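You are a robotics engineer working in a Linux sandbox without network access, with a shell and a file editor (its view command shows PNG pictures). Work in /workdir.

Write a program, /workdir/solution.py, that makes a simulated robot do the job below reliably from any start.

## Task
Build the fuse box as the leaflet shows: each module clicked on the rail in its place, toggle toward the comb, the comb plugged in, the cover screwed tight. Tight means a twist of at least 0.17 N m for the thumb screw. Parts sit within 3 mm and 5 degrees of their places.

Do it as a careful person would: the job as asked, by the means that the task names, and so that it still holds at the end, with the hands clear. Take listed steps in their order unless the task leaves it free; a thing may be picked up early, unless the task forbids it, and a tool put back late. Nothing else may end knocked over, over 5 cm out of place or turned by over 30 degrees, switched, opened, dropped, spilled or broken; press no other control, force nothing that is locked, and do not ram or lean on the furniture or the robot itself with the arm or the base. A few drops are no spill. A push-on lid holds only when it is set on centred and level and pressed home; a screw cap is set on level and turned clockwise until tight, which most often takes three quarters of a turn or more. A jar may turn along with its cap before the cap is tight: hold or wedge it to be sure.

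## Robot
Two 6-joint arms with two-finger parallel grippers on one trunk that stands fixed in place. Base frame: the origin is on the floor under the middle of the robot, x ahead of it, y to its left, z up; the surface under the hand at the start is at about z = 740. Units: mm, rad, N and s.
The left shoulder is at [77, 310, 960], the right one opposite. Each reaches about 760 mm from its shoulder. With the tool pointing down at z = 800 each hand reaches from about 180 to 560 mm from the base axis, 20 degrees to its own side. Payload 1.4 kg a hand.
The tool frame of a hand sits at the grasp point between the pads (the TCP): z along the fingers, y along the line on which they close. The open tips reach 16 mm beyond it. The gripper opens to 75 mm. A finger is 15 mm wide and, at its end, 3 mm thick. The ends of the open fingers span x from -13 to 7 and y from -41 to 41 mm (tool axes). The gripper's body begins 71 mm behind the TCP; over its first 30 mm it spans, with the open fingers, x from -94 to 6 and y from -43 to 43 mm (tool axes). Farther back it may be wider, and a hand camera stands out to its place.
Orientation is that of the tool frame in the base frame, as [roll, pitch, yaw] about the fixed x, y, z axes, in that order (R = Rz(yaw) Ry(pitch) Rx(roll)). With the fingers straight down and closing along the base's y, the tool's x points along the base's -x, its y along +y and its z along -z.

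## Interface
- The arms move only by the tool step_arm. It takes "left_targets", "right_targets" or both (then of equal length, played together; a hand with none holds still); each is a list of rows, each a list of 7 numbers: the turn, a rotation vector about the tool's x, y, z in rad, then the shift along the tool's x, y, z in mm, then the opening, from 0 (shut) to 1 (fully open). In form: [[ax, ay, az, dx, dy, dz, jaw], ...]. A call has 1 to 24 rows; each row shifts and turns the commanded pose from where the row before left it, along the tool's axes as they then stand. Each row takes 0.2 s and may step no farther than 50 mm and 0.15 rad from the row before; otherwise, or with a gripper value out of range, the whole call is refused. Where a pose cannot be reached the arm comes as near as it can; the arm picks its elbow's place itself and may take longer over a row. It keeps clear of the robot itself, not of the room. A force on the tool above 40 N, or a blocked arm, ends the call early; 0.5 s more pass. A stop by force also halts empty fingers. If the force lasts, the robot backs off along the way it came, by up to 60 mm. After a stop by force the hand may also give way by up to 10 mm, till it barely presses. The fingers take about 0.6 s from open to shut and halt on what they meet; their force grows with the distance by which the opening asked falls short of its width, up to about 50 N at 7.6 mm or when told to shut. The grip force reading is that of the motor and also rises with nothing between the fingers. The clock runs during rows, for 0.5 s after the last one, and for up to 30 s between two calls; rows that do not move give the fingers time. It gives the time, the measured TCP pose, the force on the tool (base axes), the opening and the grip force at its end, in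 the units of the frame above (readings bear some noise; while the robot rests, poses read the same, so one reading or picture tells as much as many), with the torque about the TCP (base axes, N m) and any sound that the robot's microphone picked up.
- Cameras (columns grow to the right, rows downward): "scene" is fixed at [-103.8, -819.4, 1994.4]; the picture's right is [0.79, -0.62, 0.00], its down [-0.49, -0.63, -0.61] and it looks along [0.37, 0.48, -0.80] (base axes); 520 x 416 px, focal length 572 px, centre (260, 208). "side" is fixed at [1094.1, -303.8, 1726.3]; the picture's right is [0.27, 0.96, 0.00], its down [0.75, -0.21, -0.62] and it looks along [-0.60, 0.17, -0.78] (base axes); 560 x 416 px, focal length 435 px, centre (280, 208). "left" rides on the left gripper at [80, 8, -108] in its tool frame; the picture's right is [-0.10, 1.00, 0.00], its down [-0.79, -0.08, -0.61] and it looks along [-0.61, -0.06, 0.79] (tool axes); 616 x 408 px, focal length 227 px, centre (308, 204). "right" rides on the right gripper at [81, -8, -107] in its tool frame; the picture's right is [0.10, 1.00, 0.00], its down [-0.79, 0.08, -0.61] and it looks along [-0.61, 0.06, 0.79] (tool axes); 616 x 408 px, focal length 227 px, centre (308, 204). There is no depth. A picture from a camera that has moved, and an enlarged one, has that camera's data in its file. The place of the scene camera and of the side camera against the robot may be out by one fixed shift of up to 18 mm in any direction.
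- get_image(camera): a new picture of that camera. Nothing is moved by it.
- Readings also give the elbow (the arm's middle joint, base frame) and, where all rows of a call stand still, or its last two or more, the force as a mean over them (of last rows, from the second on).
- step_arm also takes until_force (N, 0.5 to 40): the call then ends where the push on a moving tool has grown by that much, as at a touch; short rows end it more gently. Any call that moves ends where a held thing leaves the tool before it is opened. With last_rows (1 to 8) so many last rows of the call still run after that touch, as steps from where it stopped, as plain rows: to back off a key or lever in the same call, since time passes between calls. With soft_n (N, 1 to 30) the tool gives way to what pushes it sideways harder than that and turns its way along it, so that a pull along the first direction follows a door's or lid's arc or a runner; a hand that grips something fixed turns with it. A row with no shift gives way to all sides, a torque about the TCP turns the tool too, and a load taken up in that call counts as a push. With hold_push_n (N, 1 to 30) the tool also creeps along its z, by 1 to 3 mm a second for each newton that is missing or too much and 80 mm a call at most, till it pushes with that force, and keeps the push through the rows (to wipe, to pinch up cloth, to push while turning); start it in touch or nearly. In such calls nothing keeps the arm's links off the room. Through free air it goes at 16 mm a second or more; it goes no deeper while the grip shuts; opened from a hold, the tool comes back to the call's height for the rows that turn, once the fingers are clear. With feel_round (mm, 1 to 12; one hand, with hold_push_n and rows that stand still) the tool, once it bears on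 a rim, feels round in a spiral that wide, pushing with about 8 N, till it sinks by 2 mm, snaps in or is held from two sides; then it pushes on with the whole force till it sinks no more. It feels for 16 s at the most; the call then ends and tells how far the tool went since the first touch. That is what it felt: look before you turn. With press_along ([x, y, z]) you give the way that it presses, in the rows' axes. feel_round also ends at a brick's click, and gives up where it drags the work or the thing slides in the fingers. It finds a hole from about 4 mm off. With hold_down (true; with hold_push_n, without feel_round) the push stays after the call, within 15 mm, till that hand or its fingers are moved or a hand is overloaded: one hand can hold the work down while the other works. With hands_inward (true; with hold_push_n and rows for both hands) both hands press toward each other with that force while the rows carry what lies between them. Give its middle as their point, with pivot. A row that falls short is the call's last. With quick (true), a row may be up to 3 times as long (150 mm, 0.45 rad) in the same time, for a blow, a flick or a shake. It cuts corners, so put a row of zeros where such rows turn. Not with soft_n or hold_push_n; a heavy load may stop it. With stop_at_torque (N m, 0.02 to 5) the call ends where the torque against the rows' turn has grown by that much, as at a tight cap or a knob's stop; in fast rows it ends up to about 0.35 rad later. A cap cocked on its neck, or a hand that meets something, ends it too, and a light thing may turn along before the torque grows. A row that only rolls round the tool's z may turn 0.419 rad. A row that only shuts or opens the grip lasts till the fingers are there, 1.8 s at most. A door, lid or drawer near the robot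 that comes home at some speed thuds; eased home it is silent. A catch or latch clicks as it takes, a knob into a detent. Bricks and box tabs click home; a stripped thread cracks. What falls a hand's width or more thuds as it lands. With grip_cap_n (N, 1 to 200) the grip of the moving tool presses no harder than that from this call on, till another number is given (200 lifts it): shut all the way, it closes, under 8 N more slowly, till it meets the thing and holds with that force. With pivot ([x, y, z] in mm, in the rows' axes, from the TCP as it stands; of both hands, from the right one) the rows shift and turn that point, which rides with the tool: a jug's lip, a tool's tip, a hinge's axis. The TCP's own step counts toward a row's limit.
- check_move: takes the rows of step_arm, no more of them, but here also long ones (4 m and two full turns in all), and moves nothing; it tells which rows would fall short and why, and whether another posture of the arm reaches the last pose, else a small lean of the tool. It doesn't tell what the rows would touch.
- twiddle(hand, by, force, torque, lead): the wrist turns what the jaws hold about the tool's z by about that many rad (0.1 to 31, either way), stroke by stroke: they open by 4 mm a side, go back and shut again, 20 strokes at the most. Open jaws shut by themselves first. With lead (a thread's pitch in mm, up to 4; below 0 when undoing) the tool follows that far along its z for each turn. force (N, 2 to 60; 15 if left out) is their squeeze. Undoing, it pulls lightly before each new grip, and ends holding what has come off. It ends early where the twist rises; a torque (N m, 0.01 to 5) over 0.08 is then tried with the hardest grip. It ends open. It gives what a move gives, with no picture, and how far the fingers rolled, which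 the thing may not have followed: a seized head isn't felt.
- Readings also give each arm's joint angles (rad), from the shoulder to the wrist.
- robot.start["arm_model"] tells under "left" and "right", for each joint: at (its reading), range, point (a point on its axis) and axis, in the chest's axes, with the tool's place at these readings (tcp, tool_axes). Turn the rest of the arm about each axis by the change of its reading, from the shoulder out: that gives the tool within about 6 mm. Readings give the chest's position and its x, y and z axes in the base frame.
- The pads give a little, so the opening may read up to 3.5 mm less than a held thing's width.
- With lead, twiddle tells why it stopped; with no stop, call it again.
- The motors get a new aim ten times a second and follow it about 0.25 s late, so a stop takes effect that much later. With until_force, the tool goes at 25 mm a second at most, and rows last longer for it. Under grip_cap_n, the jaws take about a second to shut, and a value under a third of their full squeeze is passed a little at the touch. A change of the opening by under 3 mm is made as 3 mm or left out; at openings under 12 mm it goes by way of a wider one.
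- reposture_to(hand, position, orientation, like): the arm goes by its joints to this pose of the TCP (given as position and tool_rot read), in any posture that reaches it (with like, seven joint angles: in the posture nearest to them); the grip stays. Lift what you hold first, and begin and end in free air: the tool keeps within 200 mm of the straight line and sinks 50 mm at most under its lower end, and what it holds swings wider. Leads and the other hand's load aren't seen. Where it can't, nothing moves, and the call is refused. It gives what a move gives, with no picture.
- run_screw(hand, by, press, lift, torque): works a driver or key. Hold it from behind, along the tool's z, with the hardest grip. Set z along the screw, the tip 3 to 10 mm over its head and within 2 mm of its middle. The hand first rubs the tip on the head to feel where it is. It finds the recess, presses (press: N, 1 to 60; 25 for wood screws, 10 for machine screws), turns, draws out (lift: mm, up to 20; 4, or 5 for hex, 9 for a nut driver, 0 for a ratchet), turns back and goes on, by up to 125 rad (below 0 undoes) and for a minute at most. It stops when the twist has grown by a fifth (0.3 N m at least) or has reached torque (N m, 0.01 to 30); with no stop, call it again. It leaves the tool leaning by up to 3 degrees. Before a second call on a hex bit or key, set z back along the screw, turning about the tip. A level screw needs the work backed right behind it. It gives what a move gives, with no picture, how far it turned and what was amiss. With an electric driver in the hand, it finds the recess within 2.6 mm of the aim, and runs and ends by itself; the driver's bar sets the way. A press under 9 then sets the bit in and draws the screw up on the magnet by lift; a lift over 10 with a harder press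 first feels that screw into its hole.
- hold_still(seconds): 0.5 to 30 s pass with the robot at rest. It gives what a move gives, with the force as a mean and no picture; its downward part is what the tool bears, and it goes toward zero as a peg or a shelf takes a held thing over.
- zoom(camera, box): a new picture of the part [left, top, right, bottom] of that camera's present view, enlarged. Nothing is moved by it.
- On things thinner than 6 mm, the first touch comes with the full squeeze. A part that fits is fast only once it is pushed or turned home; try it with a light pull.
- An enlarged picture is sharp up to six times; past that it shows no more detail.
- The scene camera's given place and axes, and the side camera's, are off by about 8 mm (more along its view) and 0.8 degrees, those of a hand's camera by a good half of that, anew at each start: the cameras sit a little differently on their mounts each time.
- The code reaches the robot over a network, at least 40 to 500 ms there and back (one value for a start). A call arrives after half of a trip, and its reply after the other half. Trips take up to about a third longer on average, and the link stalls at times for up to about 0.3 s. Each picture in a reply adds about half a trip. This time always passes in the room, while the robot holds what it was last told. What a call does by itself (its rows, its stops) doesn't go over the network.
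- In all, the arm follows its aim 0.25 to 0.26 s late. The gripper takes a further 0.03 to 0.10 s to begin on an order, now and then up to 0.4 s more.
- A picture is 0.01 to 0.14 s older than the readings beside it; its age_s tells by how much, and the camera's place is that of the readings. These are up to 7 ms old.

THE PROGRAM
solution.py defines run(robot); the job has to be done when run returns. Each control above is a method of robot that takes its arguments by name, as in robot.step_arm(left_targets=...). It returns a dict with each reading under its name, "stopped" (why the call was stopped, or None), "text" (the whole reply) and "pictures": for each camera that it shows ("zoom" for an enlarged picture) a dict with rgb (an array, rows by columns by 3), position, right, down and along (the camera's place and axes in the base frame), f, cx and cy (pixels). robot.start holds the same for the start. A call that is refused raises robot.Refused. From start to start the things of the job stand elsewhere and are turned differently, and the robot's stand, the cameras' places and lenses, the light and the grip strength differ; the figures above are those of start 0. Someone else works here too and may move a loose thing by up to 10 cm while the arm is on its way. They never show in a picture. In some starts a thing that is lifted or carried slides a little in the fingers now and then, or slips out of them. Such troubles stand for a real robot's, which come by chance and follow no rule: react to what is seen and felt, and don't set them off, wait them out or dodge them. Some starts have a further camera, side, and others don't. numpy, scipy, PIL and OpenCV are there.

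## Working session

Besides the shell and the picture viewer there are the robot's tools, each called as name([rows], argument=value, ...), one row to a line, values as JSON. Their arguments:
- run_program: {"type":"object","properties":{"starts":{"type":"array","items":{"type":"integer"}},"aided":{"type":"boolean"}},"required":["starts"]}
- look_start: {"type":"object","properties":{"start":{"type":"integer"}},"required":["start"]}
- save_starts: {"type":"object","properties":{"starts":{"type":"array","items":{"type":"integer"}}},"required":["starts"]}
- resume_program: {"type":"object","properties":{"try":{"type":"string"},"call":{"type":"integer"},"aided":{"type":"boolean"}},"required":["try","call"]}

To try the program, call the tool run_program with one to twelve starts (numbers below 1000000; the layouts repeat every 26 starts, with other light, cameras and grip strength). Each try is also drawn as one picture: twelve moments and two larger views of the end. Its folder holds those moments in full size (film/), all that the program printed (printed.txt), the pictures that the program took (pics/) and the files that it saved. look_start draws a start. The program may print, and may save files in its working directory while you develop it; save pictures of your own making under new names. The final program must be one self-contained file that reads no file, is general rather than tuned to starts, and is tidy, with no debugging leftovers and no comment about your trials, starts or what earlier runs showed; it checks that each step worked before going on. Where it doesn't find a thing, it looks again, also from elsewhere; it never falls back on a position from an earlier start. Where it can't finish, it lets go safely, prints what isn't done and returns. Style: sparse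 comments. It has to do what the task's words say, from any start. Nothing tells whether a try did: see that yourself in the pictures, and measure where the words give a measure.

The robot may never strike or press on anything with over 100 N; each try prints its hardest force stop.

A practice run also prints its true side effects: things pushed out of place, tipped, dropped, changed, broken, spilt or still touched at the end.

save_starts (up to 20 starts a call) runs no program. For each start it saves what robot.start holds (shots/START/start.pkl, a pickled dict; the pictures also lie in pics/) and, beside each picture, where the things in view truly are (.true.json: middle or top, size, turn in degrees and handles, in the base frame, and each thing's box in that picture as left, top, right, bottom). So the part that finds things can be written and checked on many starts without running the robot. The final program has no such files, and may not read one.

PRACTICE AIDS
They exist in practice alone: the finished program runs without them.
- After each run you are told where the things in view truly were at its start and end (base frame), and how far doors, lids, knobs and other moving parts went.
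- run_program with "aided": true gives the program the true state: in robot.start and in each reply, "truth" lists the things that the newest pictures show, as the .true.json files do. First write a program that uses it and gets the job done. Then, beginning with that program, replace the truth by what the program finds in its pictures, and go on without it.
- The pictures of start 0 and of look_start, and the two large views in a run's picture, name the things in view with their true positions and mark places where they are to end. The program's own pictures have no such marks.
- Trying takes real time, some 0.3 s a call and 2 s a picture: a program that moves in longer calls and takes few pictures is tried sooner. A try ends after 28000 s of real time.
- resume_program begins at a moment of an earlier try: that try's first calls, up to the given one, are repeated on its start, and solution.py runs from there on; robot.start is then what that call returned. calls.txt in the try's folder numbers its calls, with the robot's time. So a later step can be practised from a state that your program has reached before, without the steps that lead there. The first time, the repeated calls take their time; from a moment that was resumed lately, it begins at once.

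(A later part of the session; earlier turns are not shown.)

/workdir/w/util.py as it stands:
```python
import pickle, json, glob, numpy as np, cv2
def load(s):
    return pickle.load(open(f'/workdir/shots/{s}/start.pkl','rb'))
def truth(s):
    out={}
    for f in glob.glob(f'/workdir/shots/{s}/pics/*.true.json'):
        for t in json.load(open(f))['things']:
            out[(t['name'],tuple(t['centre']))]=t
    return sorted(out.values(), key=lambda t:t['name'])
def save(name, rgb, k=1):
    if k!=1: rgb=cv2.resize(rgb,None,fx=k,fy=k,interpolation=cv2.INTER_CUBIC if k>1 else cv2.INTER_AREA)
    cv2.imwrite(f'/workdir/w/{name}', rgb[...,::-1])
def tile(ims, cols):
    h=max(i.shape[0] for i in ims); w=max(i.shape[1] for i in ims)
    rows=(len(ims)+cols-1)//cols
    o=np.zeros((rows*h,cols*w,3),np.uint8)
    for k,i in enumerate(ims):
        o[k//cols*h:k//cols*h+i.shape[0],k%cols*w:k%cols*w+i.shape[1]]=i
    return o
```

View /workdir/w/a.png

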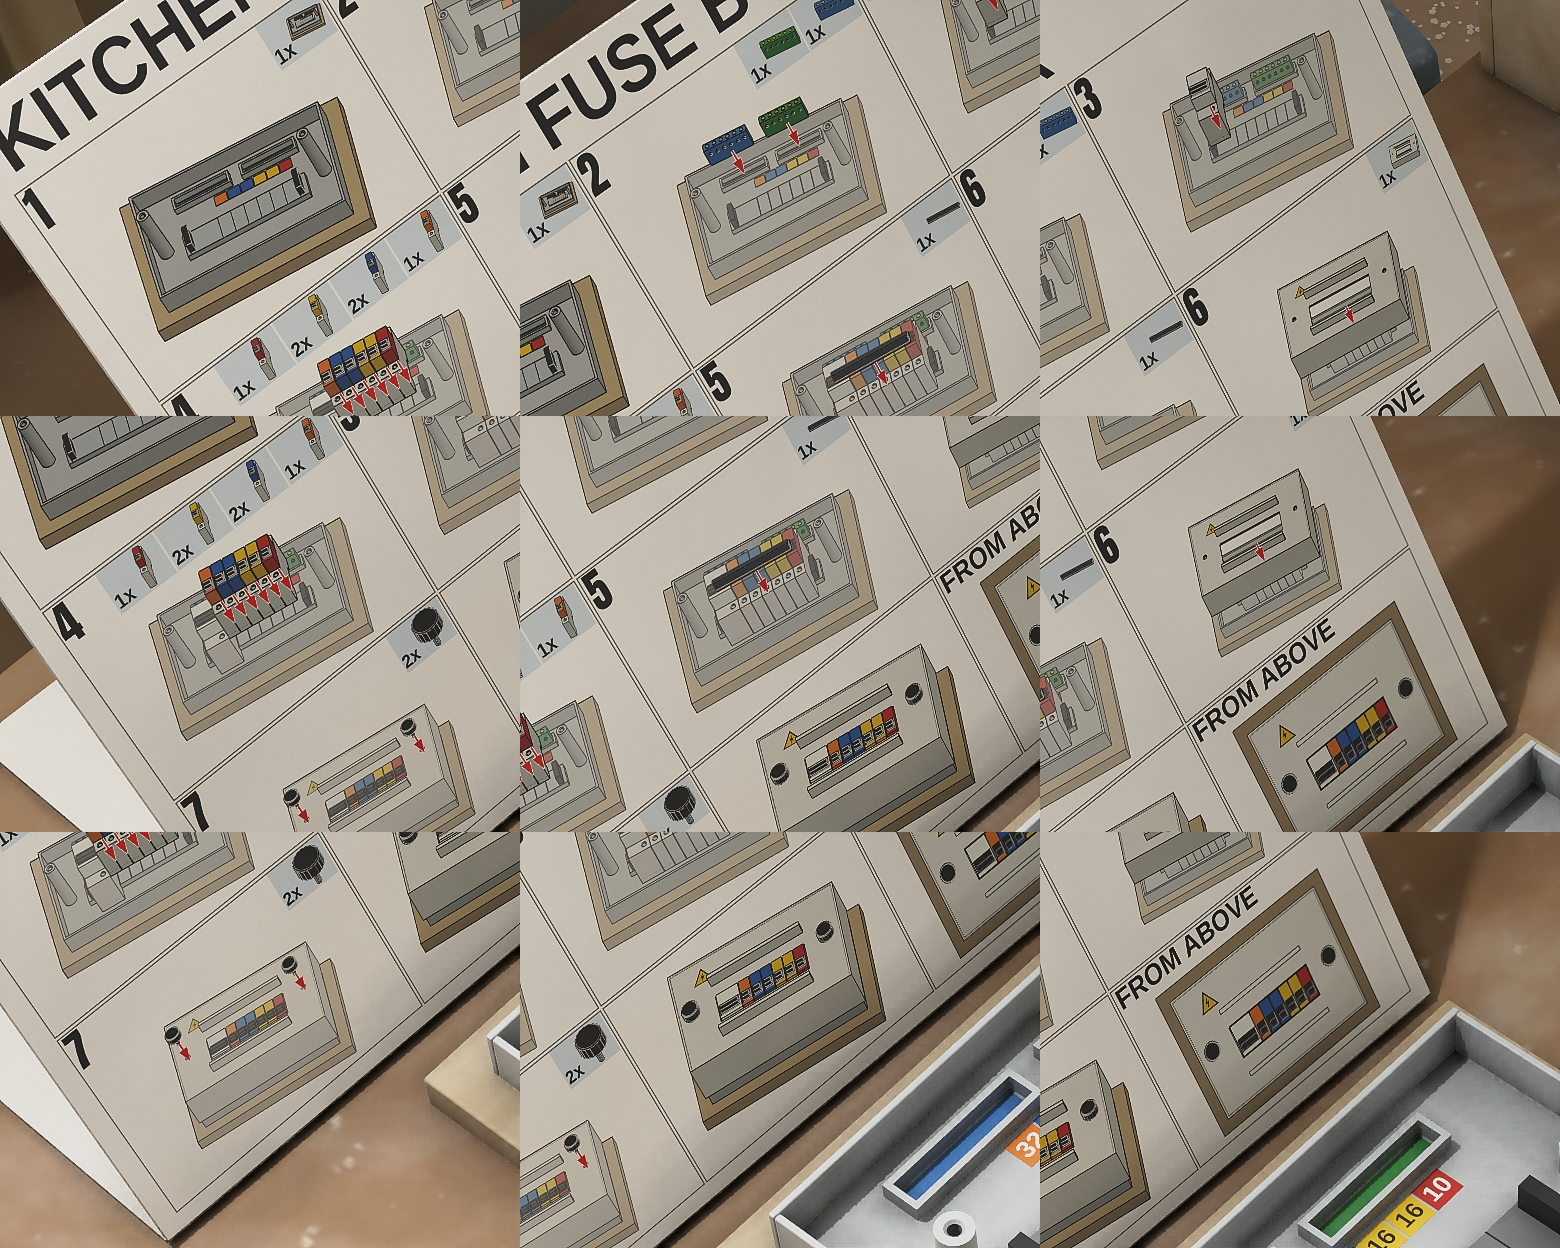

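View /workdir/w/b.png

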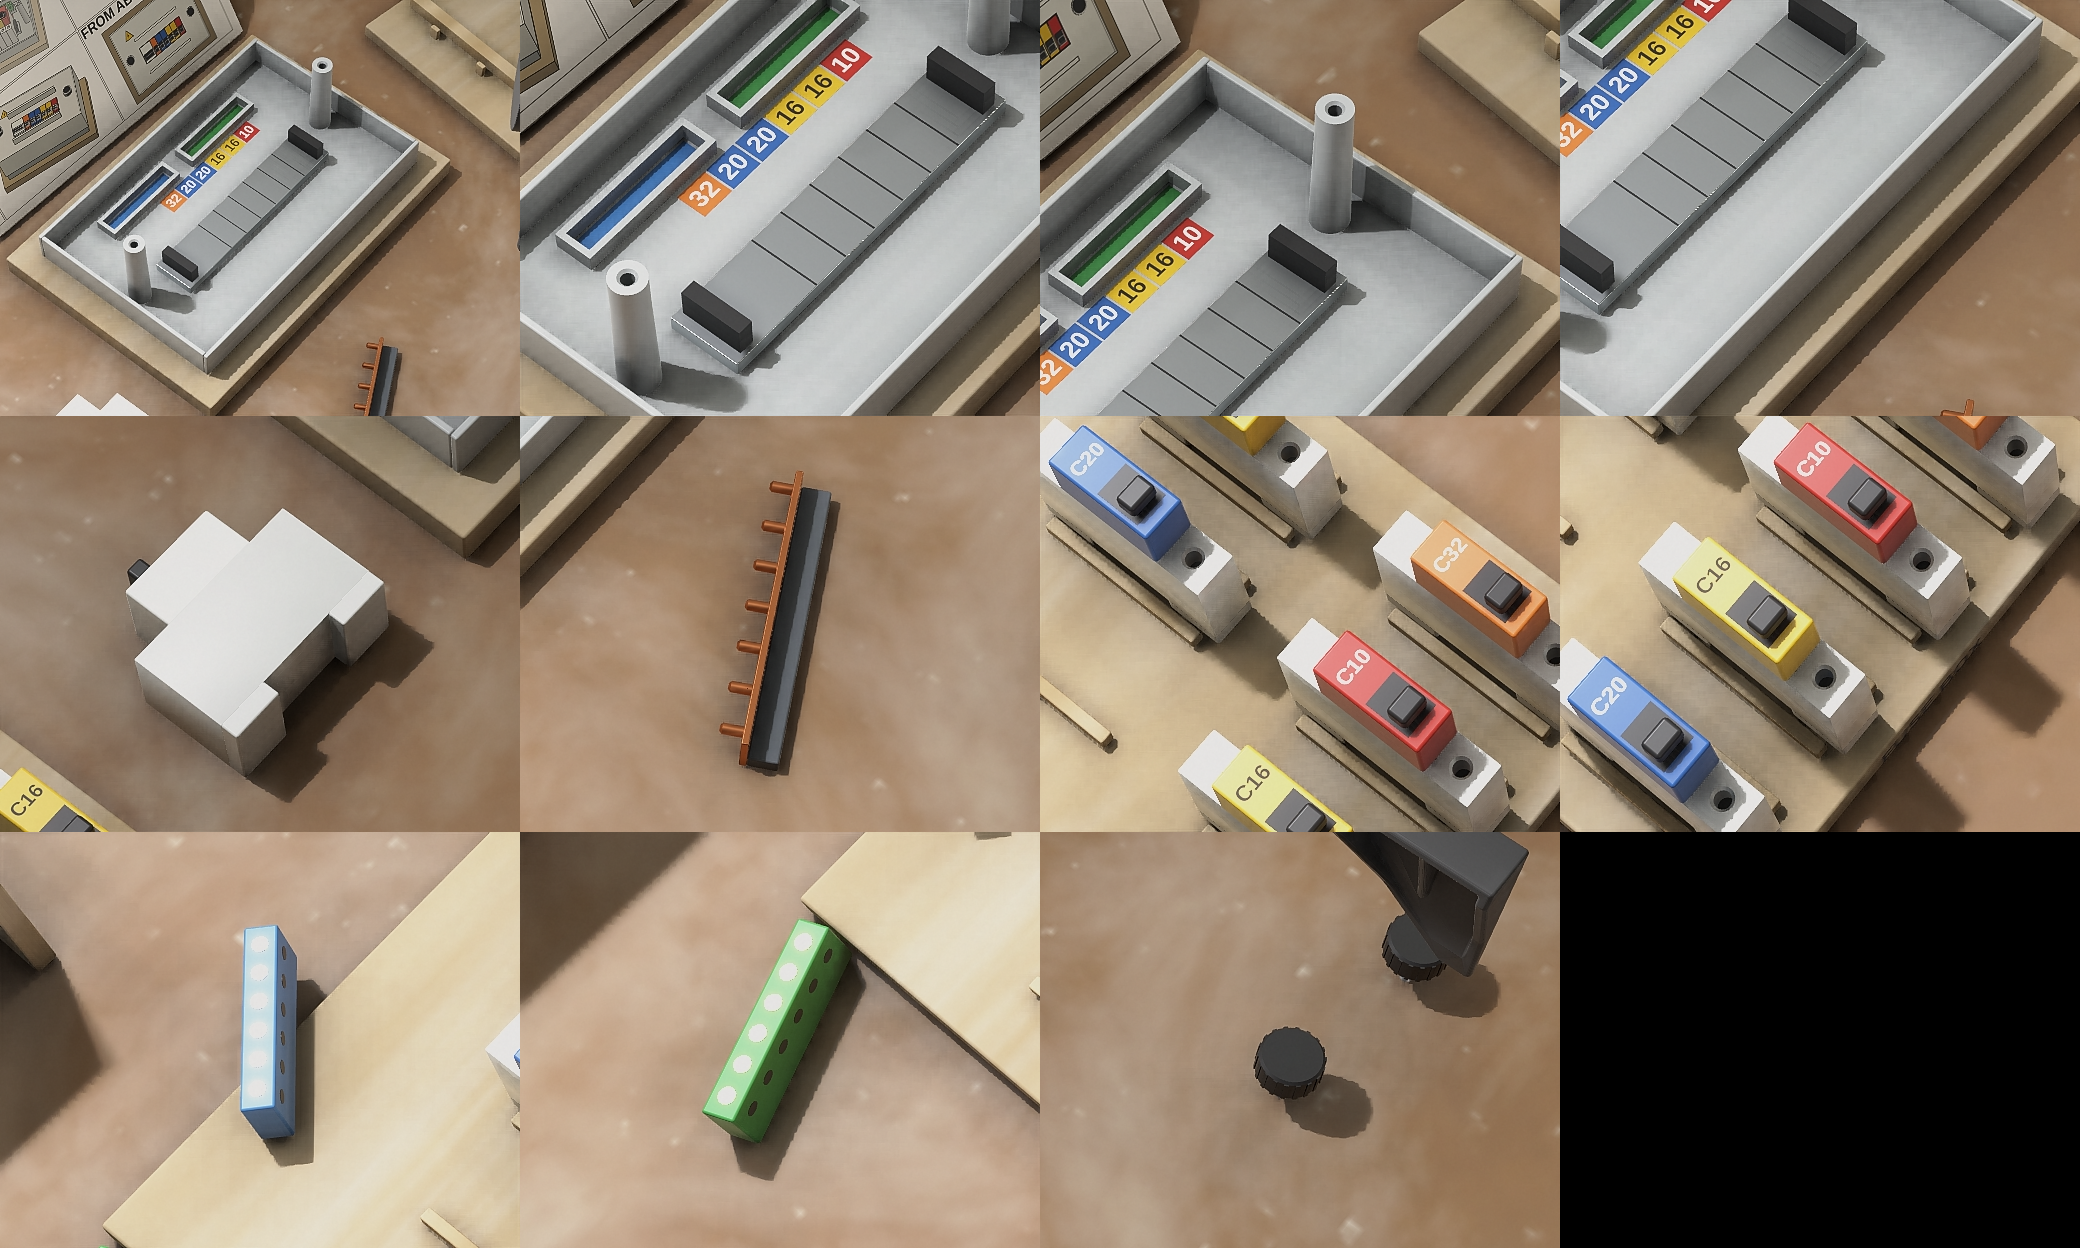

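```bash
cd /workdir/w; python3 -c "
from util import *
for nm in ['fuse box','earth leakage module','busbar comb','neutral bar','earth bar','thumb screw','fuse box cover','cover board','breaker board']:
  print('==',nm)
  o=[]
  for s in range(26):
    for t in truth(s):
      if t['name']==nm: o.append('%d:(%d,%d,%d) y%d t%d'%(s,*t['centre'],t['yaw'],t['tilt']))
  print('; '.join(o))
print(set(t['name'] for s in range(26) for t in truth(s)))
print(set(k for s in range(26) for t in truth(s) for k in t))
print([sum(t['name']=='rail breaker' for t in truth(s)) for s in range(26)], set((t['centre'][2],t['tilt']) for s in range(26) for t in truth(s) if t['name']=='rail breaker'))
print([s for s in range(26) if 'side' not in load(s)['pictures']])
save('a.png',tile([load(s)['pictures']['scene']['rgb'] for s in range(12,26)],5))
"
```

```text
== fuse box
0:(613,-129,785) y-88 t0; 1:(620,-70,785) y-90 t0; 2:(620,-70,785) y-90 t0; 3:(608,-64,785) y-88 t0; 4:(670,-120,785) y-90 t0; 5:(595,-43,785) y-92 t0; 6:(670,-120,785) y-90 t0; 7:(608,-66,785) y-92 t0; 8:(670,-20,785) y-90 t0; 9:(608,-125,785) y-88 t0; 10:(601,-43,785) y-90 t0; 11:(620,-20,785) y-90 t0; 12:(597,-52,785) y-92 t0; 13:(595,-119,785) y-95 t0; 14:(610,-67,785) y-90 t0; 15:(606,-128,785) y-94 t0; 16:(610,24,785) y-87 t0; 17:(667,-94,785) y-90 t0; 18:(595,-44,785) y-80 t0; 19:(600,-49,785) y-91 t0; 20:(609,-74,785) y-92 t0; 21:(620,-70,785) y-90 t0; 22:(656,-122,785) y-93 t0; 23:(598,48,785) y-96 t0; 24:(615,17,785) y-90 t0; 25:(670,-70,785) y-90 t0
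== earth leakage module
0:(581,152,766) y-97 t81; 1:(653,149,758) y-60 t90; 2:(635,288,770) y-58 t90; 3:(737,347,758) y11 t90; 4:(497,48,758) y-128 t90; 5:(714,340,758) y156 t90; 6:(608,111,758) y1 t90; 7:(666,483,764) y88 t102; 8:(587,196,758) y-132 t90; 9:(636,85,758) y-103 t90; 10:(572,179,758) y2 t90; 11:(377,239,758) y-5 t90; 12:(489,499,758) y59 t90; 13:(689,367,766) y0 t81; 14:(294,221,758) y-12 t90; 15:(555,153,765) y-67 t78; 16:(413,233,758) y27 t90; 17:(518,56,758) y-34 t90; 18:(523,499,764) y91 t95; 19:(482,171,758) y15 t90; 20:(691,397,765) y0 t102; 21:(393,504,758) y-110 t90; 22:(706,108,758) y-138 t90; 23:(470,601,758) y167 t90; 24:(353,223,758) y-97 t90; 25:(359,239,758) y71 t90
== busbar comb
0:(425,-260,756) y-73 t88; 1:(306,-181,749) y-165 t90; 2:(417,-130,749) y-18 t90; 3:(363,-96,749) y104 t90; 4:(462,-179,749) y84 t90; 5:(289,-112,749) y-101 t90; 6:(476,-47,749) y-62 t90; 7:(621,-329,766) y-6 t0; 8:(411,-102,749) y-26 t90; 9:(354,-176,749) y-155 t90; 10:(593,-231,749) y176 t90; 11:(422,36,749) y-137 t90; 12:(582,-293,766) y12 t0; 13:(358,-260,749) y-46 t90; 14:(443,-106,749) y-87 t90; 15:(388,-174,749) y-22 t90; 16:(605,-214,766) y-4 t0; 17:(386,-184,749) y-101 t90; 18:(297,-250,749) y-34 t90; 19:(275,-187,749) y-104 t90; 20:(347,-258,747) y-141 t133; 21:(424,-134,749) y-25 t90; 22:(360,-316,749) y-96 t90; 23:(425,-104,756) y-82 t89; 24:(423,118,749) y-140 t90; 25:(476,-182,749) y-163 t90
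== neutral bar
0:(628,413,754) y-138 t0; 1:(513,180,754) y-103 t0; 2:(689,144,754) y166 t0; 3:(326,227,754) y124 t0; 4:(742,405,754) y-76 t0; 5:(621,475,746) y-58 t90; 6:(695,324,766) y-43 t0; 7:(668,377,763) y167 t17; 8:(426,189,754) y-177 t0; 9:(708,225,754) y-96 t0; 10:(342,276,754) y-88 t0; 11:(494,548,754) y80 t0; 12:(613,473,754) y-126 t0; 13:(464,429,754) y-134 t0; 14:(648,263,762) y-148 t18; 15:(690,145,754) y-30 t0; 16:(433,571,746) y141 t90; 17:(678,235,766) y-48 t0; 18:(726,313,754) y-38 t0; 19:(388,176,754) y-175 t0; 20:(434,480,754) y127 t0; 21:(584,146,754) y32 t0; 22:(470,35,754) y-24 t0; 23:(655,573,746) y-158 t90; 24:(514,559,761) y-58 t15; 25:(476,135,754) y166 t0
== earth bar
0:(695,91,754) y-92 t0; 1:(580,442,766) y1 t0; 2:(539,178,754) y91 t0; 3:(627,299,766) y125 t0; 4:(615,123,754) y-57 t0; 5:(455,478,746) y34 t90; 6:(661,444,754) y-68 t0; 7:(650,126,754) y-158 t0; 8:(487,533,754) y130 t0; 9:(688,392,746) y138 t90; 10:(714,351,754) y119 t0; 11:(356,508,754) y-88 t0; 12:(382,200,746) y-159 t90; 13:(532,151,754) y26 t0; 14:(578,196,754) y165 t0; 15:(562,438,754) y153 t0; 16:(679,524,764) y10 t17; 17:(706,338,763) y-177 t16; 18:(668,484,754) y115 t0; 19:(665,182,754) y56 t0; 20:(613,465,760) y86 t11; 21:(534,469,746) y154 t90; 22:(542,115,754) y-111 t0; 23:(481,294,754) y-36 t0; 24:(583,244,754) y159 t0; 25:(676,168,754) y-99 t0
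== thumb screw
0:(383,-149,755) y-94 t0; 0:(314,-272,755) y6 t0; 1:(402,-140,755) y80 t0; 1:(453,-92,755) y-96 t0; 2:(468,-260,767) y63 t0; 2:(565,-274,767) y148 t0; 3:(384,-212,755) y-28 t0; 3:(463,-227,755) y-55 t0; 4:(387,-103,755) y95 t0; 4:(387,-213,755) y146 t0; 5:(362,-249,755) y-161 t0; 5:(433,-234,755) y-152 t0; 6:(352,-198,755) y-93 t0; 6:(361,-124,755) y-145 t0; 7:(410,-116,755) y163 t0; 7:(532,-276,767) y175 t0; 8:(488,27,755) y144 t0; 8:(715,-300,767) y91 t0; 9:(440,-134,755) y-119 t0; 9:(703,-388,767) y-144 t0; 10:(483,-278,767) y31 t0; 10:(346,-163,755) y-90 t0; 11:(348,-138,755) y14 t0; 11:(477,-266,767) y26 t0; 12:(617,-242,767) y60 t0; 12:(445,-119,755) y-101 t0; 13:(746,-350,755) y-153 t180; 13:(425,-507,767) y-111 t0; 14:(356,-226,755) y13 t0; 14:(363,-158,755) y-141 t0; 15:(516,-332,767) y-95 t0; 15:(432,-304,755) y-122 t0; 16:(349,-154,755) y-25 t0; 16:(516,-197,767) y80 t0; 17:(461,-275,755) y92 t0; 17:(539,-249,755) y-56 t180; 18:(645,-266,767) y127 t0; 18:(415,-171,755) y-125 t0; 19:(694,-250,755) y-67 t0; 19:(671,-343,755) y-101 t0; 20:(410,-150,755) y-158 t0; 20:(311,-195,755) y1 t0; 21:(461,-251,755) y160 t0; 21:(367,-198,755) y-5 t0; 22:(480,-82,755) y57 t0; 22:(386,-200,755) y-95 t0; 23:(312,-162,755) y141 t0; 23:(509,-161,767) y98 t0; 24:(395,-236,767) y89 t0; 24:(341,-276,755) y114 t0; 25:(474,-59,755) y133 t0; 25:(502,-302,764) y155 t90
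== fuse box cover
0:(596,-546,785) y-93 t4; 1:(508,-553,785) y-17 t5; 2:(514,-485,788) y-82 t0; 3:(528,-491,787) y-10 t4; 4:(560,-567,788) y-176 t0; 5:(475,-472,788) y67 t0; 6:(508,-552,788) y-86 t0; 7:(507,-445,788) y172 t0; 8:(584,-405,788) y-7 t0; 9:(584,-554,788) y-44 t0; 10:(560,-427,788) y164 t0; 11:(474,-488,785) y-162 t4; 12:(539,-489,788) y88 t0; 13:(618,-564,785) y93 t4; 14:(486,-517,786) y8 t4; 15:(531,-521,788) y-7 t0; 16:(529,-381,788) y-90 t0; 17:(523,-568,786) y26 t4; 18:(506,-466,788) y-127 t0; 19:(470,-490,788) y29 t0; 20:(441,-495,785) y-171 t3; 21:(469,-487,788) y154 t0; 22:(643,-483,788) y5 t0; 23:(492,-415,785) y155 t6; 24:(551,-358,788) y-86 t0; 25:(630,-458,788) y-176 t0
== cover board
0:(516,-450,754) y-93 t0; 1:(493,-415,754) y-95 t0; 2:(543,-384,754) y-88 t0; 3:(515,-413,754) y-99 t0; 4:(548,-464,754) y-79 t0; 5:(515,-393,754) y-94 t0; 7:(543,-416,754) y-96 t0; 8:(590,-361,754) y-97 t0; 10:(545,-387,754) y-99 t0; 11:(522,-368,754) y-78 t0; 12:(534,-400,754) y-78 t0; 13:(533,-471,754) y-82 t0; 14:(540,-421,754) y-99 t0; 15:(505,-456,754) y-88 t0; 16:(530,-305,754) y-94 t0; 18:(533,-392,754) y-95 t0; 19:(505,-415,754) y-94 t0; 20:(546,-410,754) y-84 t0; 21:(503,-405,754) y-90 t0; 23:(535,-302,754) y-94 t0; 24:(540,-303,754) y-87 t0; 25:(596,-411,754) y-87 t0
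== breaker board
0:(508,289,749) y-97 t0; 1:(519,344,749) y-89 t0; 2:(504,345,749) y-85 t0; 3:(513,334,749) y-89 t0; 4:(554,293,749) y-89 t0; 5:(523,338,749) y-93 t0; 6:(551,299,749) y-88 t0; 7:(513,344,749) y-89 t0; 8:(550,396,749) y-90 t0; 9:(520,278,749) y-87 t0; 10:(527,332,749) y-90 t0; 11:(526,388,749) y-90 t0; 12:(520,330,749) y-90 t0; 13:(520,280,749) y-90 t0; 14:(499,328,749) y-100 t0; 15:(525,289,749) y-89 t0; 16:(527,433,749) y-88 t0; 17:(554,294,749) y-75 t0; 18:(525,355,749) y-89 t0; 19:(517,346,749) y-86 t0; 20:(520,330,749) y-90 t0; 21:(506,337,749) y-97 t0; 22:(571,290,749) y-98 t0; 23:(520,430,749) y-90 t0; 24:(503,435,749) y-93 t0; 25:(577,347,749) y-90 t0
{'busbar comb', 'earth leakage module', 'earth bar', 'breaker board', 'rail breaker', 'cover board', 'neutral bar', 'fuse box cover', 'thumb screw', 'fuse box'}
{'tilt', 'yaw', 'centre', 'size', 'name', 'box', 'foot_top_z'}
[6, 6, 6, 6, 6, 6, 6, 6, 6, 6, 6, 6, 6, 6, 6, 6, 6, 6, 6, 6, 6, 6, 6, 6, 6, 6] {(792.0, 0)}
[]
```

View /workdir/w/a.png

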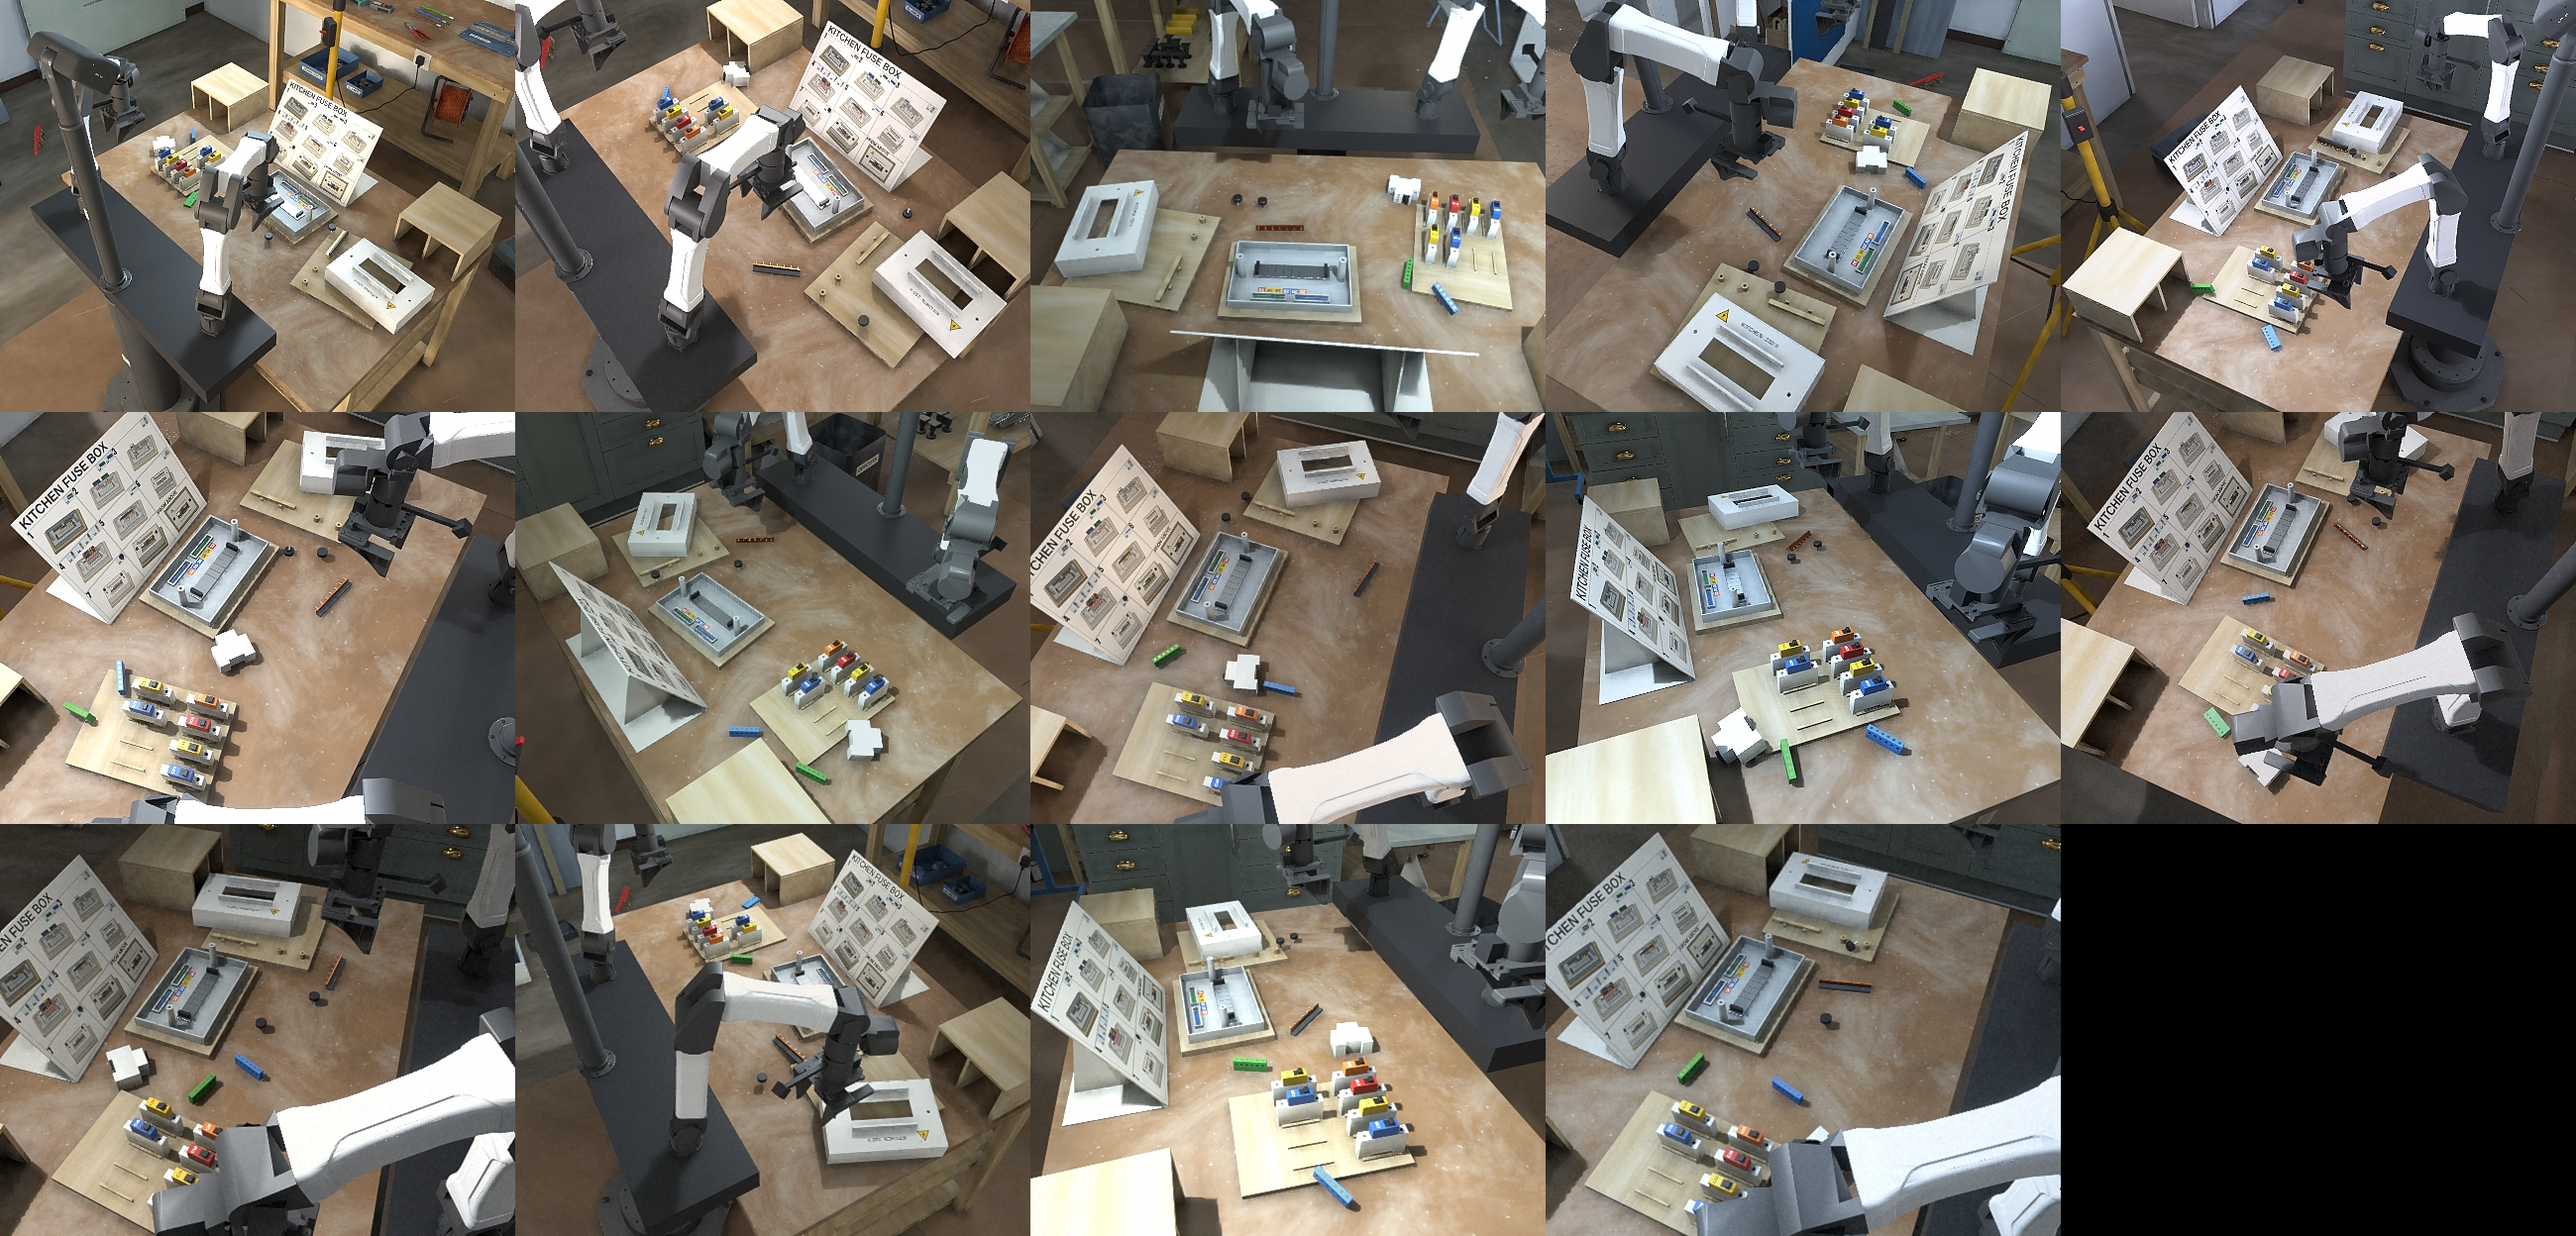

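```bash
cd /workdir; cat > solution.py <<'E'
import numpy as np, time, os, pickle
def run(robot):
    print(os.getcwd(), os.cpu_count(), [a for a in dir(robot) if not a.startswith('_')])
    def go(name,**k):
        t=time.time(); r=getattr(robot,name)(**k)
        print(name, 'real %.1f'%(time.time()-t), 't',r.get('t'), r.get('right_position'), r.get('right_tool_rot'), r.get('right_ft_force'), r.get('stopped'), list(r['pictures']))
        return r
    r=go('step_arm',right_targets=[[0,0,0,0,0,0,1]])
    print(r['text']); print([k for k in r])
    r=go('step_arm',right_targets=[[0,0,0,-20,0,0,1]]*3)
    for i in range(3): go('step_arm',right_targets=[[0,0,0,0,0,0,1]])
    for i in range(8): go('step_arm',right_targets=[[0,0,0,1,0,0,1]])
    for i in range(8): go('step_arm',right_targets=[[0,0,0,0,1,0,1]])
    for i in range(8): go('step_arm',right_targets=[[0,0,0,0,0,1,1]])
    for i in range(8): go('step_arm',right_targets=[[0,0,0,0,0,-1,1]])
    r=go('check_move',right_targets=[[0,0,0,-250,0,100,1]]); print(r['text'])
    r=go('hold_still',seconds=1); print(r['text'])
    r=go('get_image',camera='right'); print(r['text'])
    r=go('reposture_to',hand='right',position=[400,-200,900],orientation=[3.14159,0,3.14159]); print(r['text'])
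    r=go('step_arm',right_targets=[[0,0,0,0,0,0,1]])
    r=go('step_arm',right_targets=[[0,0,0,0,0,0,0]]); print(r['text'])
E
```

```text
(no output)
```

run_program(starts=[2])

```text
start 2: the program ran to its end; ended at 47 s after 43 calls; force stops 0; side effects: none; picture: runs/004_start2/film.png
truly, at the start (base frame, mm): fuse box middle [620.0, -70.0, 785.0], turned -90.0 degrees; neutral bar middle [689.0, 144.0, 754.0], turned 166.0 degrees; earth bar middle [539.0, 178.0, 754.0], turned 91.0 degrees; busbar comb middle [417.0, -130.0, 749.0], turned -18.0 degrees; fuse box cover middle [514.0, -485.0, 788.0], turned -82.0 degrees; earth leakage module middle [635.0, 288.0, 770.0], turned -58.0 degrees; rail breaker middle [416.0, 265.0, 792.0], turned -85.0 degrees; rail breaker middle [403.0, 409.0, 792.0], turned -85.0 degrees; rail breaker middle [528.0, 323.0, 792.0], turned -85.0 degrees; rail breaker middle [532.0, 275.0, 792.0], turned -85.0 degrees; rail breaker middle [407.0, 361.0, 792.0], turned -85.0 degrees; rail breaker middle [411.0, 313.0, 792.0], turned -85.0 degrees; thumb screw middle [468.0, -260.0, 767.0], turned 63.0 degrees; thumb screw middle [565.0, -274.0, 767.0], turned 148.0 degrees; cover board middle [543.0, -384.0, 754.0], turned -88.0 degrees; breaker board middle [504.0, 345.0, 749.0], turned -85.0 degrees
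truly, at the end (base frame, mm): fuse box middle [620.0, -70.0, 785.0], turned -90.0 degrees; neutral bar middle [689.0, 144.0, 754.0], turned 166.0 degrees; earth bar middle [539.0, 178.0, 754.0], turned 91.0 degrees; busbar comb middle [417.0, -130.0, 749.0], turned -18.0 degrees; fuse box cover middle [514.0, -485.0, 788.0], turned -82.0 degrees; earth leakage module middle [635.0, 288.0, 770.0], turned -58.0 degrees; rail breaker middle [416.0, 265.0, 792.0], turned -85.0 degrees; rail breaker middle [403.0, 409.0, 792.0], turned -85.0 degrees; rail breaker middle [528.0, 323.0, 792.0], turned -85.0 degrees; rail breaker middle [532.0, 275.0, 792.0], turned -85.0 degrees; rail breaker middle [407.0, 361.0, 792.0], turned -85.0 degrees; rail breaker middle [411.0, 313.0, 792.0], turned -85.0 degrees; thumb screw middle [468.0, -260.0, 767.0], turned 63.0 degrees; thumb screw middle [565.0, -274.0, 767.0], turned 148.0 degrees; cover board middle [543.0, -384.0, 754.0], turned -88.0 degrees; breaker board middle [504.0, 345.0, 749.0], turned -85.0 degrees
0.02, -0.02]
left_grip_width: 75.0
left_finger_force: 0.0
left_joint angles: [-0.586, 0.094, 0.0, 1.571, 1.48, 1.585, -0.571]
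left_elbow: [97.2, 325.0, 1223.0]
right_position: [315.0, -454.6, 950.5]
right_tool_rot: [3.134, -0.033, 3.135]
right_ft_force: [-0.3, -0.2, -3.8]
right_mean force: [-0.53, -0.54, -3.3]
right_moment: [-0.04, -0.08, 0.08]
right_grip_width: 75.0
right_finger_force: 0.1
right_joint angles: [-0.475, 0.283, 0.0, 1.625, 1.267, 1.58, -0.466]
right_elbow: [143.0, -342.9, 1214.0]
chest position: [-0.2, -0.0, 960.2]
chest axes: [[1.0, 0.0, 0.0], [0.0, 1.0, 0.0], [0.0, 0.0, 1.0]]
get_image real 0.6 t None None None None None ['right']
taken
reposture_to real 1.3 t 44.6 [391.4, -200.2, 901.8] [-3.141, -0.02, -3.086] [-7.8, -1.3, -0.7] None []
t: 44.6
left_position: [259.5, 464.0, 1019.7]
left_tool_rot: [3.133, -0.011, -3.126]
left_ft_force: [0.2, 0.1, 0.7]
left_moment: [0.01, 0.0, -0.03]
left_grip_width: 75.0
left_finger_force: 0.0
left_joint angles: [-0.586, 0.094, 0.0, 1.571, 1.48, 1.585, -0.571]
left_elbow: [97.2, 325.0, 1223.0]
right_position: [391.4, -200.2, 901.8]
right_tool_rot: [-3.141, -0.02, -3.086]
right_ft_force: [-7.8, -1.3, -0.7]
right_moment: [-0.06, 0.06, 0.09]
right_grip_width: 75.0
right_finger_force: 0.1
right_joint angles: [0.264, 0.499, 0.0, 1.513, 1.147, 1.567, 0.208]
right_elbow: [200.9, -262.0, 1192.0]
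chest position: [-0.2, -0.0, 960.2]
chest axes: [[1.0, 0.0001, 0.0], [-0.0001, 1.0, 0.0], [0.0, 0.0, 1.0]]
step_arm real 0.9 t 45.7 [392.4, -199.9, 901.8] [-3.142, -0.016, -3.126] [-6.2, -1.2, -1.1] None []
step_arm real 0.9 t 47.2 [393.1, -199.5, 901.8] [-3.142, -0.014, -3.13] [-6.8, -0.9, -1.3] None []
t: 47.2
left_position: [259.6, 463.8, 1019.7]
left_tool_rot: [3.133, -0.011, -3.126]
left_ft_force: [-0.1, 0.4, -0.3]
left_mean force: [0.05, 0.19, 0.11]
left_moment: [0.03, 0.0, 0.0]
left_grip_width: 75.0
left_finger_force: 0.2
left_joint angles: [-0.586, 0.094, 0.0, 1.571, 1.48, 1.585, -0.571]
left_elbow: [97.8, 325.0, 1222.9]
right_position: [393.1, -199.5, 901.8]
right_tool_rot: [-3.142, -0.014, -3.13]
right_ft_force: [-6.8, -0.9, -1.3]
right_mean force: [-6.23, -1.04, -0.91]
right_moment: [0.03, 0.07, 0.06]
right_grip_width: 0.0
right_finger_force: 42.3
right_joint angles: [0.26, 0.499, 0.0, 1.513, 1.143, 1.567, 0.248]
right_elbow: [200.9, -262.0, 1192.0]
right joints allow a turn about the tool's z of: [1.745, -2.443]
chest position: [-0.2, -0.0, 960.2]
chest axes: [[1.0, 0.0, 0.0], [0.0, 1.0, 0.0], [0.0, 0.0, 1.0]]
```

```bash
cd /workdir; cat runs/003*/printed.txt | grep -v '^left_\|^chest' | cut -c1-400; head -5 runs/003*/calls.txt
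```

```text
cat: 'runs/003*/printed.txt': No such file or directory
head: cannot open 'runs/003*/calls.txt' for reading: No such file or directory
```

```bash
cd /workdir; ls runs; cat runs/004*/printed.txt | grep -v '^left_\|^chest\|^right_' | cut -c1-330 | head -60; head -5 runs/004*/calls.txt
```

```text
002_start6
004_start2
/workdir/runs/004_start2 2 ['Refused', 'start']
step_arm real 0.7 t 0.9 [263.9, -460.9, 959.4] [-3.141, -0.017, 3.13] [-0.4, 0.1, -0.6] None []
t: 0.9
right joints allow a turn about the tool's z of: [2.793, -1.396]
['stopped', 'text', 't', 'left_position', 'left_tool_rot', 'left_ft_force', 'left_mean force', 'left_moment', 'left_grip_width', 'left_finger_force', 'left_joint angles', 'left_elbow', 'right_position', 'right_tool_rot', 'right_ft_force', 'right_mean force', 'right_moment', 'right_grip_width', 'right_finger_force', 'right_joint 
step_arm real 1.1 t 2.3 [322.8, -464.1, 958.2] [-3.131, 0.002, 3.139] [-6.9, 1.4, -3.3] None []
step_arm real 0.8 t 3.4 [320.6, -462.5, 959.1] [-3.136, -0.009, 3.135] [-7.9, 3.2, -4.1] None []
step_arm real 0.8 t 4.5 [320.7, -462.5, 959.2] [-3.136, -0.007, 3.135] [-8.5, 2.9, -4.5] None []
step_arm real 0.8 t 5.7 [320.9, -462.5, 959.2] [-3.136, -0.007, 3.135] [-6.8, 2.6, -3.2] None []
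step_arm real 0.9 t 6.8 [320.9, -462.6, 959.4] [-3.136, -0.007, 3.135] [-5.6, 2.4, -3.0] None []
step_arm real 0.8 t 7.8 [320.9, -462.8, 959.5] [-3.136, -0.007, 3.135] [-3.8, 2.6, -2.4] None []
step_arm real 0.7 t 8.9 [321.0, -462.8, 959.5] [-3.134, -0.007, 3.135] [-3.7, 0.5, -1.5] None []
step_arm real 0.7 t 9.9 [321.1, -463.0, 959.3] [-3.134, -0.007, 3.133] [-3.1, 0.9, -0.4] None []
step_arm real 0.8 t 11.0 [321.2, -462.9, 959.4] [-3.135, -0.005, 3.133] [-0.2, -0.5, 0.5] None []
step_arm real 0.9 t 12.1 [320.8, -463.6, 959.7] [-3.135, -0.005, 3.131] [2.8, -0.6, 1.6] None []
step_arm real 0.7 t 13.1 [320.8, -463.5, 959.7] [-3.135, -0.005, 3.131] [3.5, -1.0, 1.5] None []
step_arm real 0.8 t 14.2 [320.5, -463.7, 959.5] [-3.135, -0.007, 3.131] [5.1, -3.2, 2.8] None []
step_arm real 0.8 t 15.2 [319.7, -463.0, 958.6] [-3.138, -0.01, 3.131] [5.9, -2.9, 2.6] None []
step_arm real 0.8 t 16.3 [319.8, -462.6, 958.5] [-3.138, -0.01, 3.133] [5.4, -4.3, 1.6] None []
step_arm real 0.9 t 17.4 [319.3, -461.6, 957.9] [-3.138, -0.014, 3.135] [5.4, -3.7, 1.7] None []
step_arm real 0.7 t 18.4 [319.2, -461.4, 957.9] [-3.14, -0.014, 3.135] [4.1, -3.5, 2.2] None []
step_arm real 0.8 t 19.5 [319.2, -461.3, 957.9] [-3.14, -0.014, 3.135] [4.2, -4.0, 1.8] None []
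step_arm real 0.8 t 20.6 [319.0, -460.8, 957.7] [-3.14, -0.014, 3.133] [4.4, -4.4, 2.7] None []
step_arm real 0.7 t 21.7 [319.2, -459.6, 957.4] [-3.14, -0.016, 3.133] [6.0, -4.6, 1.3] None []
step_arm real 0.9 t 22.8 [318.5, -458.3, 956.7] [3.141, -0.019, 3.133] [6.4, -4.1, 1.6] None []
step_arm real 0.8 t 23.8 [317.6, -457.6, 955.2] [3.138, -0.024, 3.133] [5.8, -4.3, 1.5] None []
step_arm real 0.8 t 24.9 [317.3, -456.3, 954.8] [3.138, -0.026, 3.133] [5.0, -3.8, 1.9] None []
step_arm real 0.8 t 25.9 [316.6, -455.9, 954.0] [3.136, -0.03, 3.133] [6.6, -4.3, 2.8] None []
step_arm real 0.8 t 27.0 [316.6, -455.9, 953.9] [3.136, -0.03, 3.133] [5.9, -4.2, 2.2] None []
step_arm real 1.0 t 28.2 [315.7, -455.4, 952.8] [3.135, -0.031, 3.133] [4.6, -3.7, 2.1] None []
step_arm real 0.8 t 29.3 [315.0, -455.2, 951.0] [3.133, -0.035, 3.133] [6.2, -4.2, 2.4] None []
step_arm real 0.8 t 30.4 [315.4, -455.2, 950.8] [3.135, -0.031, 3.135] [6.6, -3.8, 2.4] None []
step_arm real 0.7 t 31.4 [315.9, -455.4, 950.3] [3.136, -0.03, 3.135] [5.6, -3.7, 2.4] None []
step_arm real 0.7 t 32.5 [315.6, -455.2, 949.3] [3.134, -0.031, 3.133] [6.1, -3.5, 1.6] None []
step_arm real 0.9 t 33.6 [315.5, -454.9, 949.4] [3.134, -0.031, 3.135] [4.2, -3.4, 0.5] None []
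step_arm real 0.7 t 34.7 [315.3, -454.9, 949.4] [3.134, -0.033, 3.135] [2.7, -2.5, -0.7] None []
step_arm real 0.7 t 35.8 [315.2, -454.8, 949.5] [3.134, -0.033, 3.135] [2.6, -1.8, 0.1] None []
step_arm real 0.7 t 37.0 [315.1, -454.7, 949.7] [3.134, -0.033, 3.135] [1.7, -2.0, -1.9] None []
step_arm real 0.7 t 38.0 [315.1, -454.7, 949.8] [3.134, -0.033, 3.135] [1.4, -1.7, -2.2] None []
step_arm real 0.9 t 39.1 [315.0, -454.7, 950.0] [3.134, -0.033, 3.135] [0.2, 0.1, -2.8] None []
step_arm real 0.8 t 40.3 [314.9, -454.6, 950.2] [3.134, -0.033, 3.135] [-0.1, -0.4, -3.8] None []
check_move real 0.2 t None None None None None []
right hand would fall short: row 1 (row 1: joint 4 at its end (1 is at the shoulder); short by 75.0 mm and 0.0 rad; no clear posture reaches the last pose from here; it does with the tool turned by [0.0, -0.262, 0.0] rad about the base axes)
hold_still real 1.1 t 42.5 [315.0, -454.6, 950.5] [3.134, -0.033, 3.135] [-0.3, -0.2, -3.8] None []
t: 42.5
get_image real 0.6 t None None None None None ['right']
taken
reposture_to real 1.3 t 44.6 [391.4, -200.2, 901.8] [-3.141, -0.02, -3.086] [-7.8, -1.3, -0.7] None []
t: 44.6
step_arm real 0.9 t 45.7 [392.4, -199.9, 901.8] [-3.142, -0.016, -3.126] [-6.2, -1.2, -1.1] None []
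step_arm real 0.9 t 47.2 [393.1, -199.5, 901.8] [-3.142, -0.014, -3.13] [-6.8, -0.9, -1.3] None []
t: 47.2
right joints allow a turn about the tool's z of: [1.745, -2.443]
1 0.9 s step_arm
2 2.3 s step_arm
3 3.4 s step_arm
4 4.5 s step_arm
5 5.7 s step_arm
```

```bash
cd /workdir/w; cat > k0.py <<'E'
from util import *
from scipy.spatial.transform import Rotation as Rot
np.set_printoptions(precision=4,suppress=True,linewidth=150)
def fkall(m,q):
    R=np.eye(3);p=np.zeros(3);out=[]
    for i in range(7):
        a=np.array(m['axis'][i]);pt=np.array(m['point'][i])
        out.append((R@pt+p,R@a))
        if i==2: continue
        Ri=Rot.from_rotvec(a/np.linalg.norm(a)*(q[i]-m['at'][i])).as_matrix()
        p=p+R@(pt-Ri@pt);R=R@Ri
    return out,R@np.array(m['tcp'])+p,R@np.array(m['tool_axes']).T
for h in ('left','right'):
  A=[];
  for s in range(26):
    m=load(s)['arm_model'][h]
    o,p,R=fkall(m,[0,0,0,np.pi/2,np.pi/2,np.pi/2,0])
    A.append(np.r_[np.array([np.r_[a,b] for a,b in o]).ravel(),p,R.ravel()])
  A=np.array(A)
  print(h);print(A.mean(0)[:42].reshape(7,6));print(A.mean(0)[42:].reshape(4,3));print(A.std(0).max(), A.std(0)[42:])
m=load(2)['arm_model']['right']
for q,pp,rr in [([-0.475, 0.283, 0.0, 1.625, 1.267, 1.58, -0.466],[315.0, -454.6, 950.5],[3.134, -0.033, 3.135]),([0.264, 0.499, 0.0, 1.513, 1.147, 1.567, 0.208],[391.4, -200.2, 901.8],[-3.141, -0.02, -3.086])]:
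    o,p,R=fkall(m,q); print(p+[-0.2,0,960.2]-pp, Rot.from_matrix(R@Rot.from_euler('xyz',rr).as_matrix().T).as_rotvec())
E
python3 k0.py
```

```text
left
[[ 60.     300.     -40.9      0.       0.      -1.    ]
 [ 80.0043 299.9663  -0.       0.       1.       0.    ]
 [ 80.0043 299.9663  -0.       0.       0.       0.    ]
 [ 80.0005 299.9776 263.9986   0.       1.      -0.    ]
 [325.0086 299.9875 324.0034   0.       1.       0.    ]
 [364.5116 300.0051 250.0077   1.      -0.       0.    ]
 [325.0003 299.9967 214.6964  -0.       0.       1.    ]]
[[280.9961 300.0072  83.6986]
 [ -1.       0.       0.    ]
 [ -0.       1.      -0.    ]
 [  0.      -0.      -1.    ]]
0.04062506883245158 [0.0347 0.0322 0.0406 0.     0.0001 0.0001 0.0001 0.     0.0001 0.0001 0.0001 0.    ]
right
[[  60.     -300.      -40.9       0.        0.        1.    ]
 [  80.0021 -299.9697   -0.       -0.        1.        0.    ]
 [  80.0021 -299.9697   -0.        0.        0.        0.    ]
 [  79.99   -299.9829  263.9987   -0.        1.        0.    ]
 [ 324.9935 -299.9683  324.0127   -0.        1.       -0.    ]
 [ 364.492  -299.9862  249.9988   -1.       -0.       -0.    ]
 [ 325.005  -299.9886  214.7067    0.        0.       -1.    ]]
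[[ 281.002  -299.9903   83.7038]
 [  -1.       -0.        0.    ]
 [  -0.        1.        0.    ]
 [  -0.        0.       -1.    ]]
0.03548297275697522 [0.0349 0.0305 0.0352 0.     0.0001 0.0001 0.0001 0.     0.0001 0.0001 0.0001 0.    ]
[-0.4477 -0.3867  0.118 ] [-0.0008  0.0011 -0.0021]
[ 0.1222 -0.106   0.3796] [ 0.0007 -0.002   0.0004]
```

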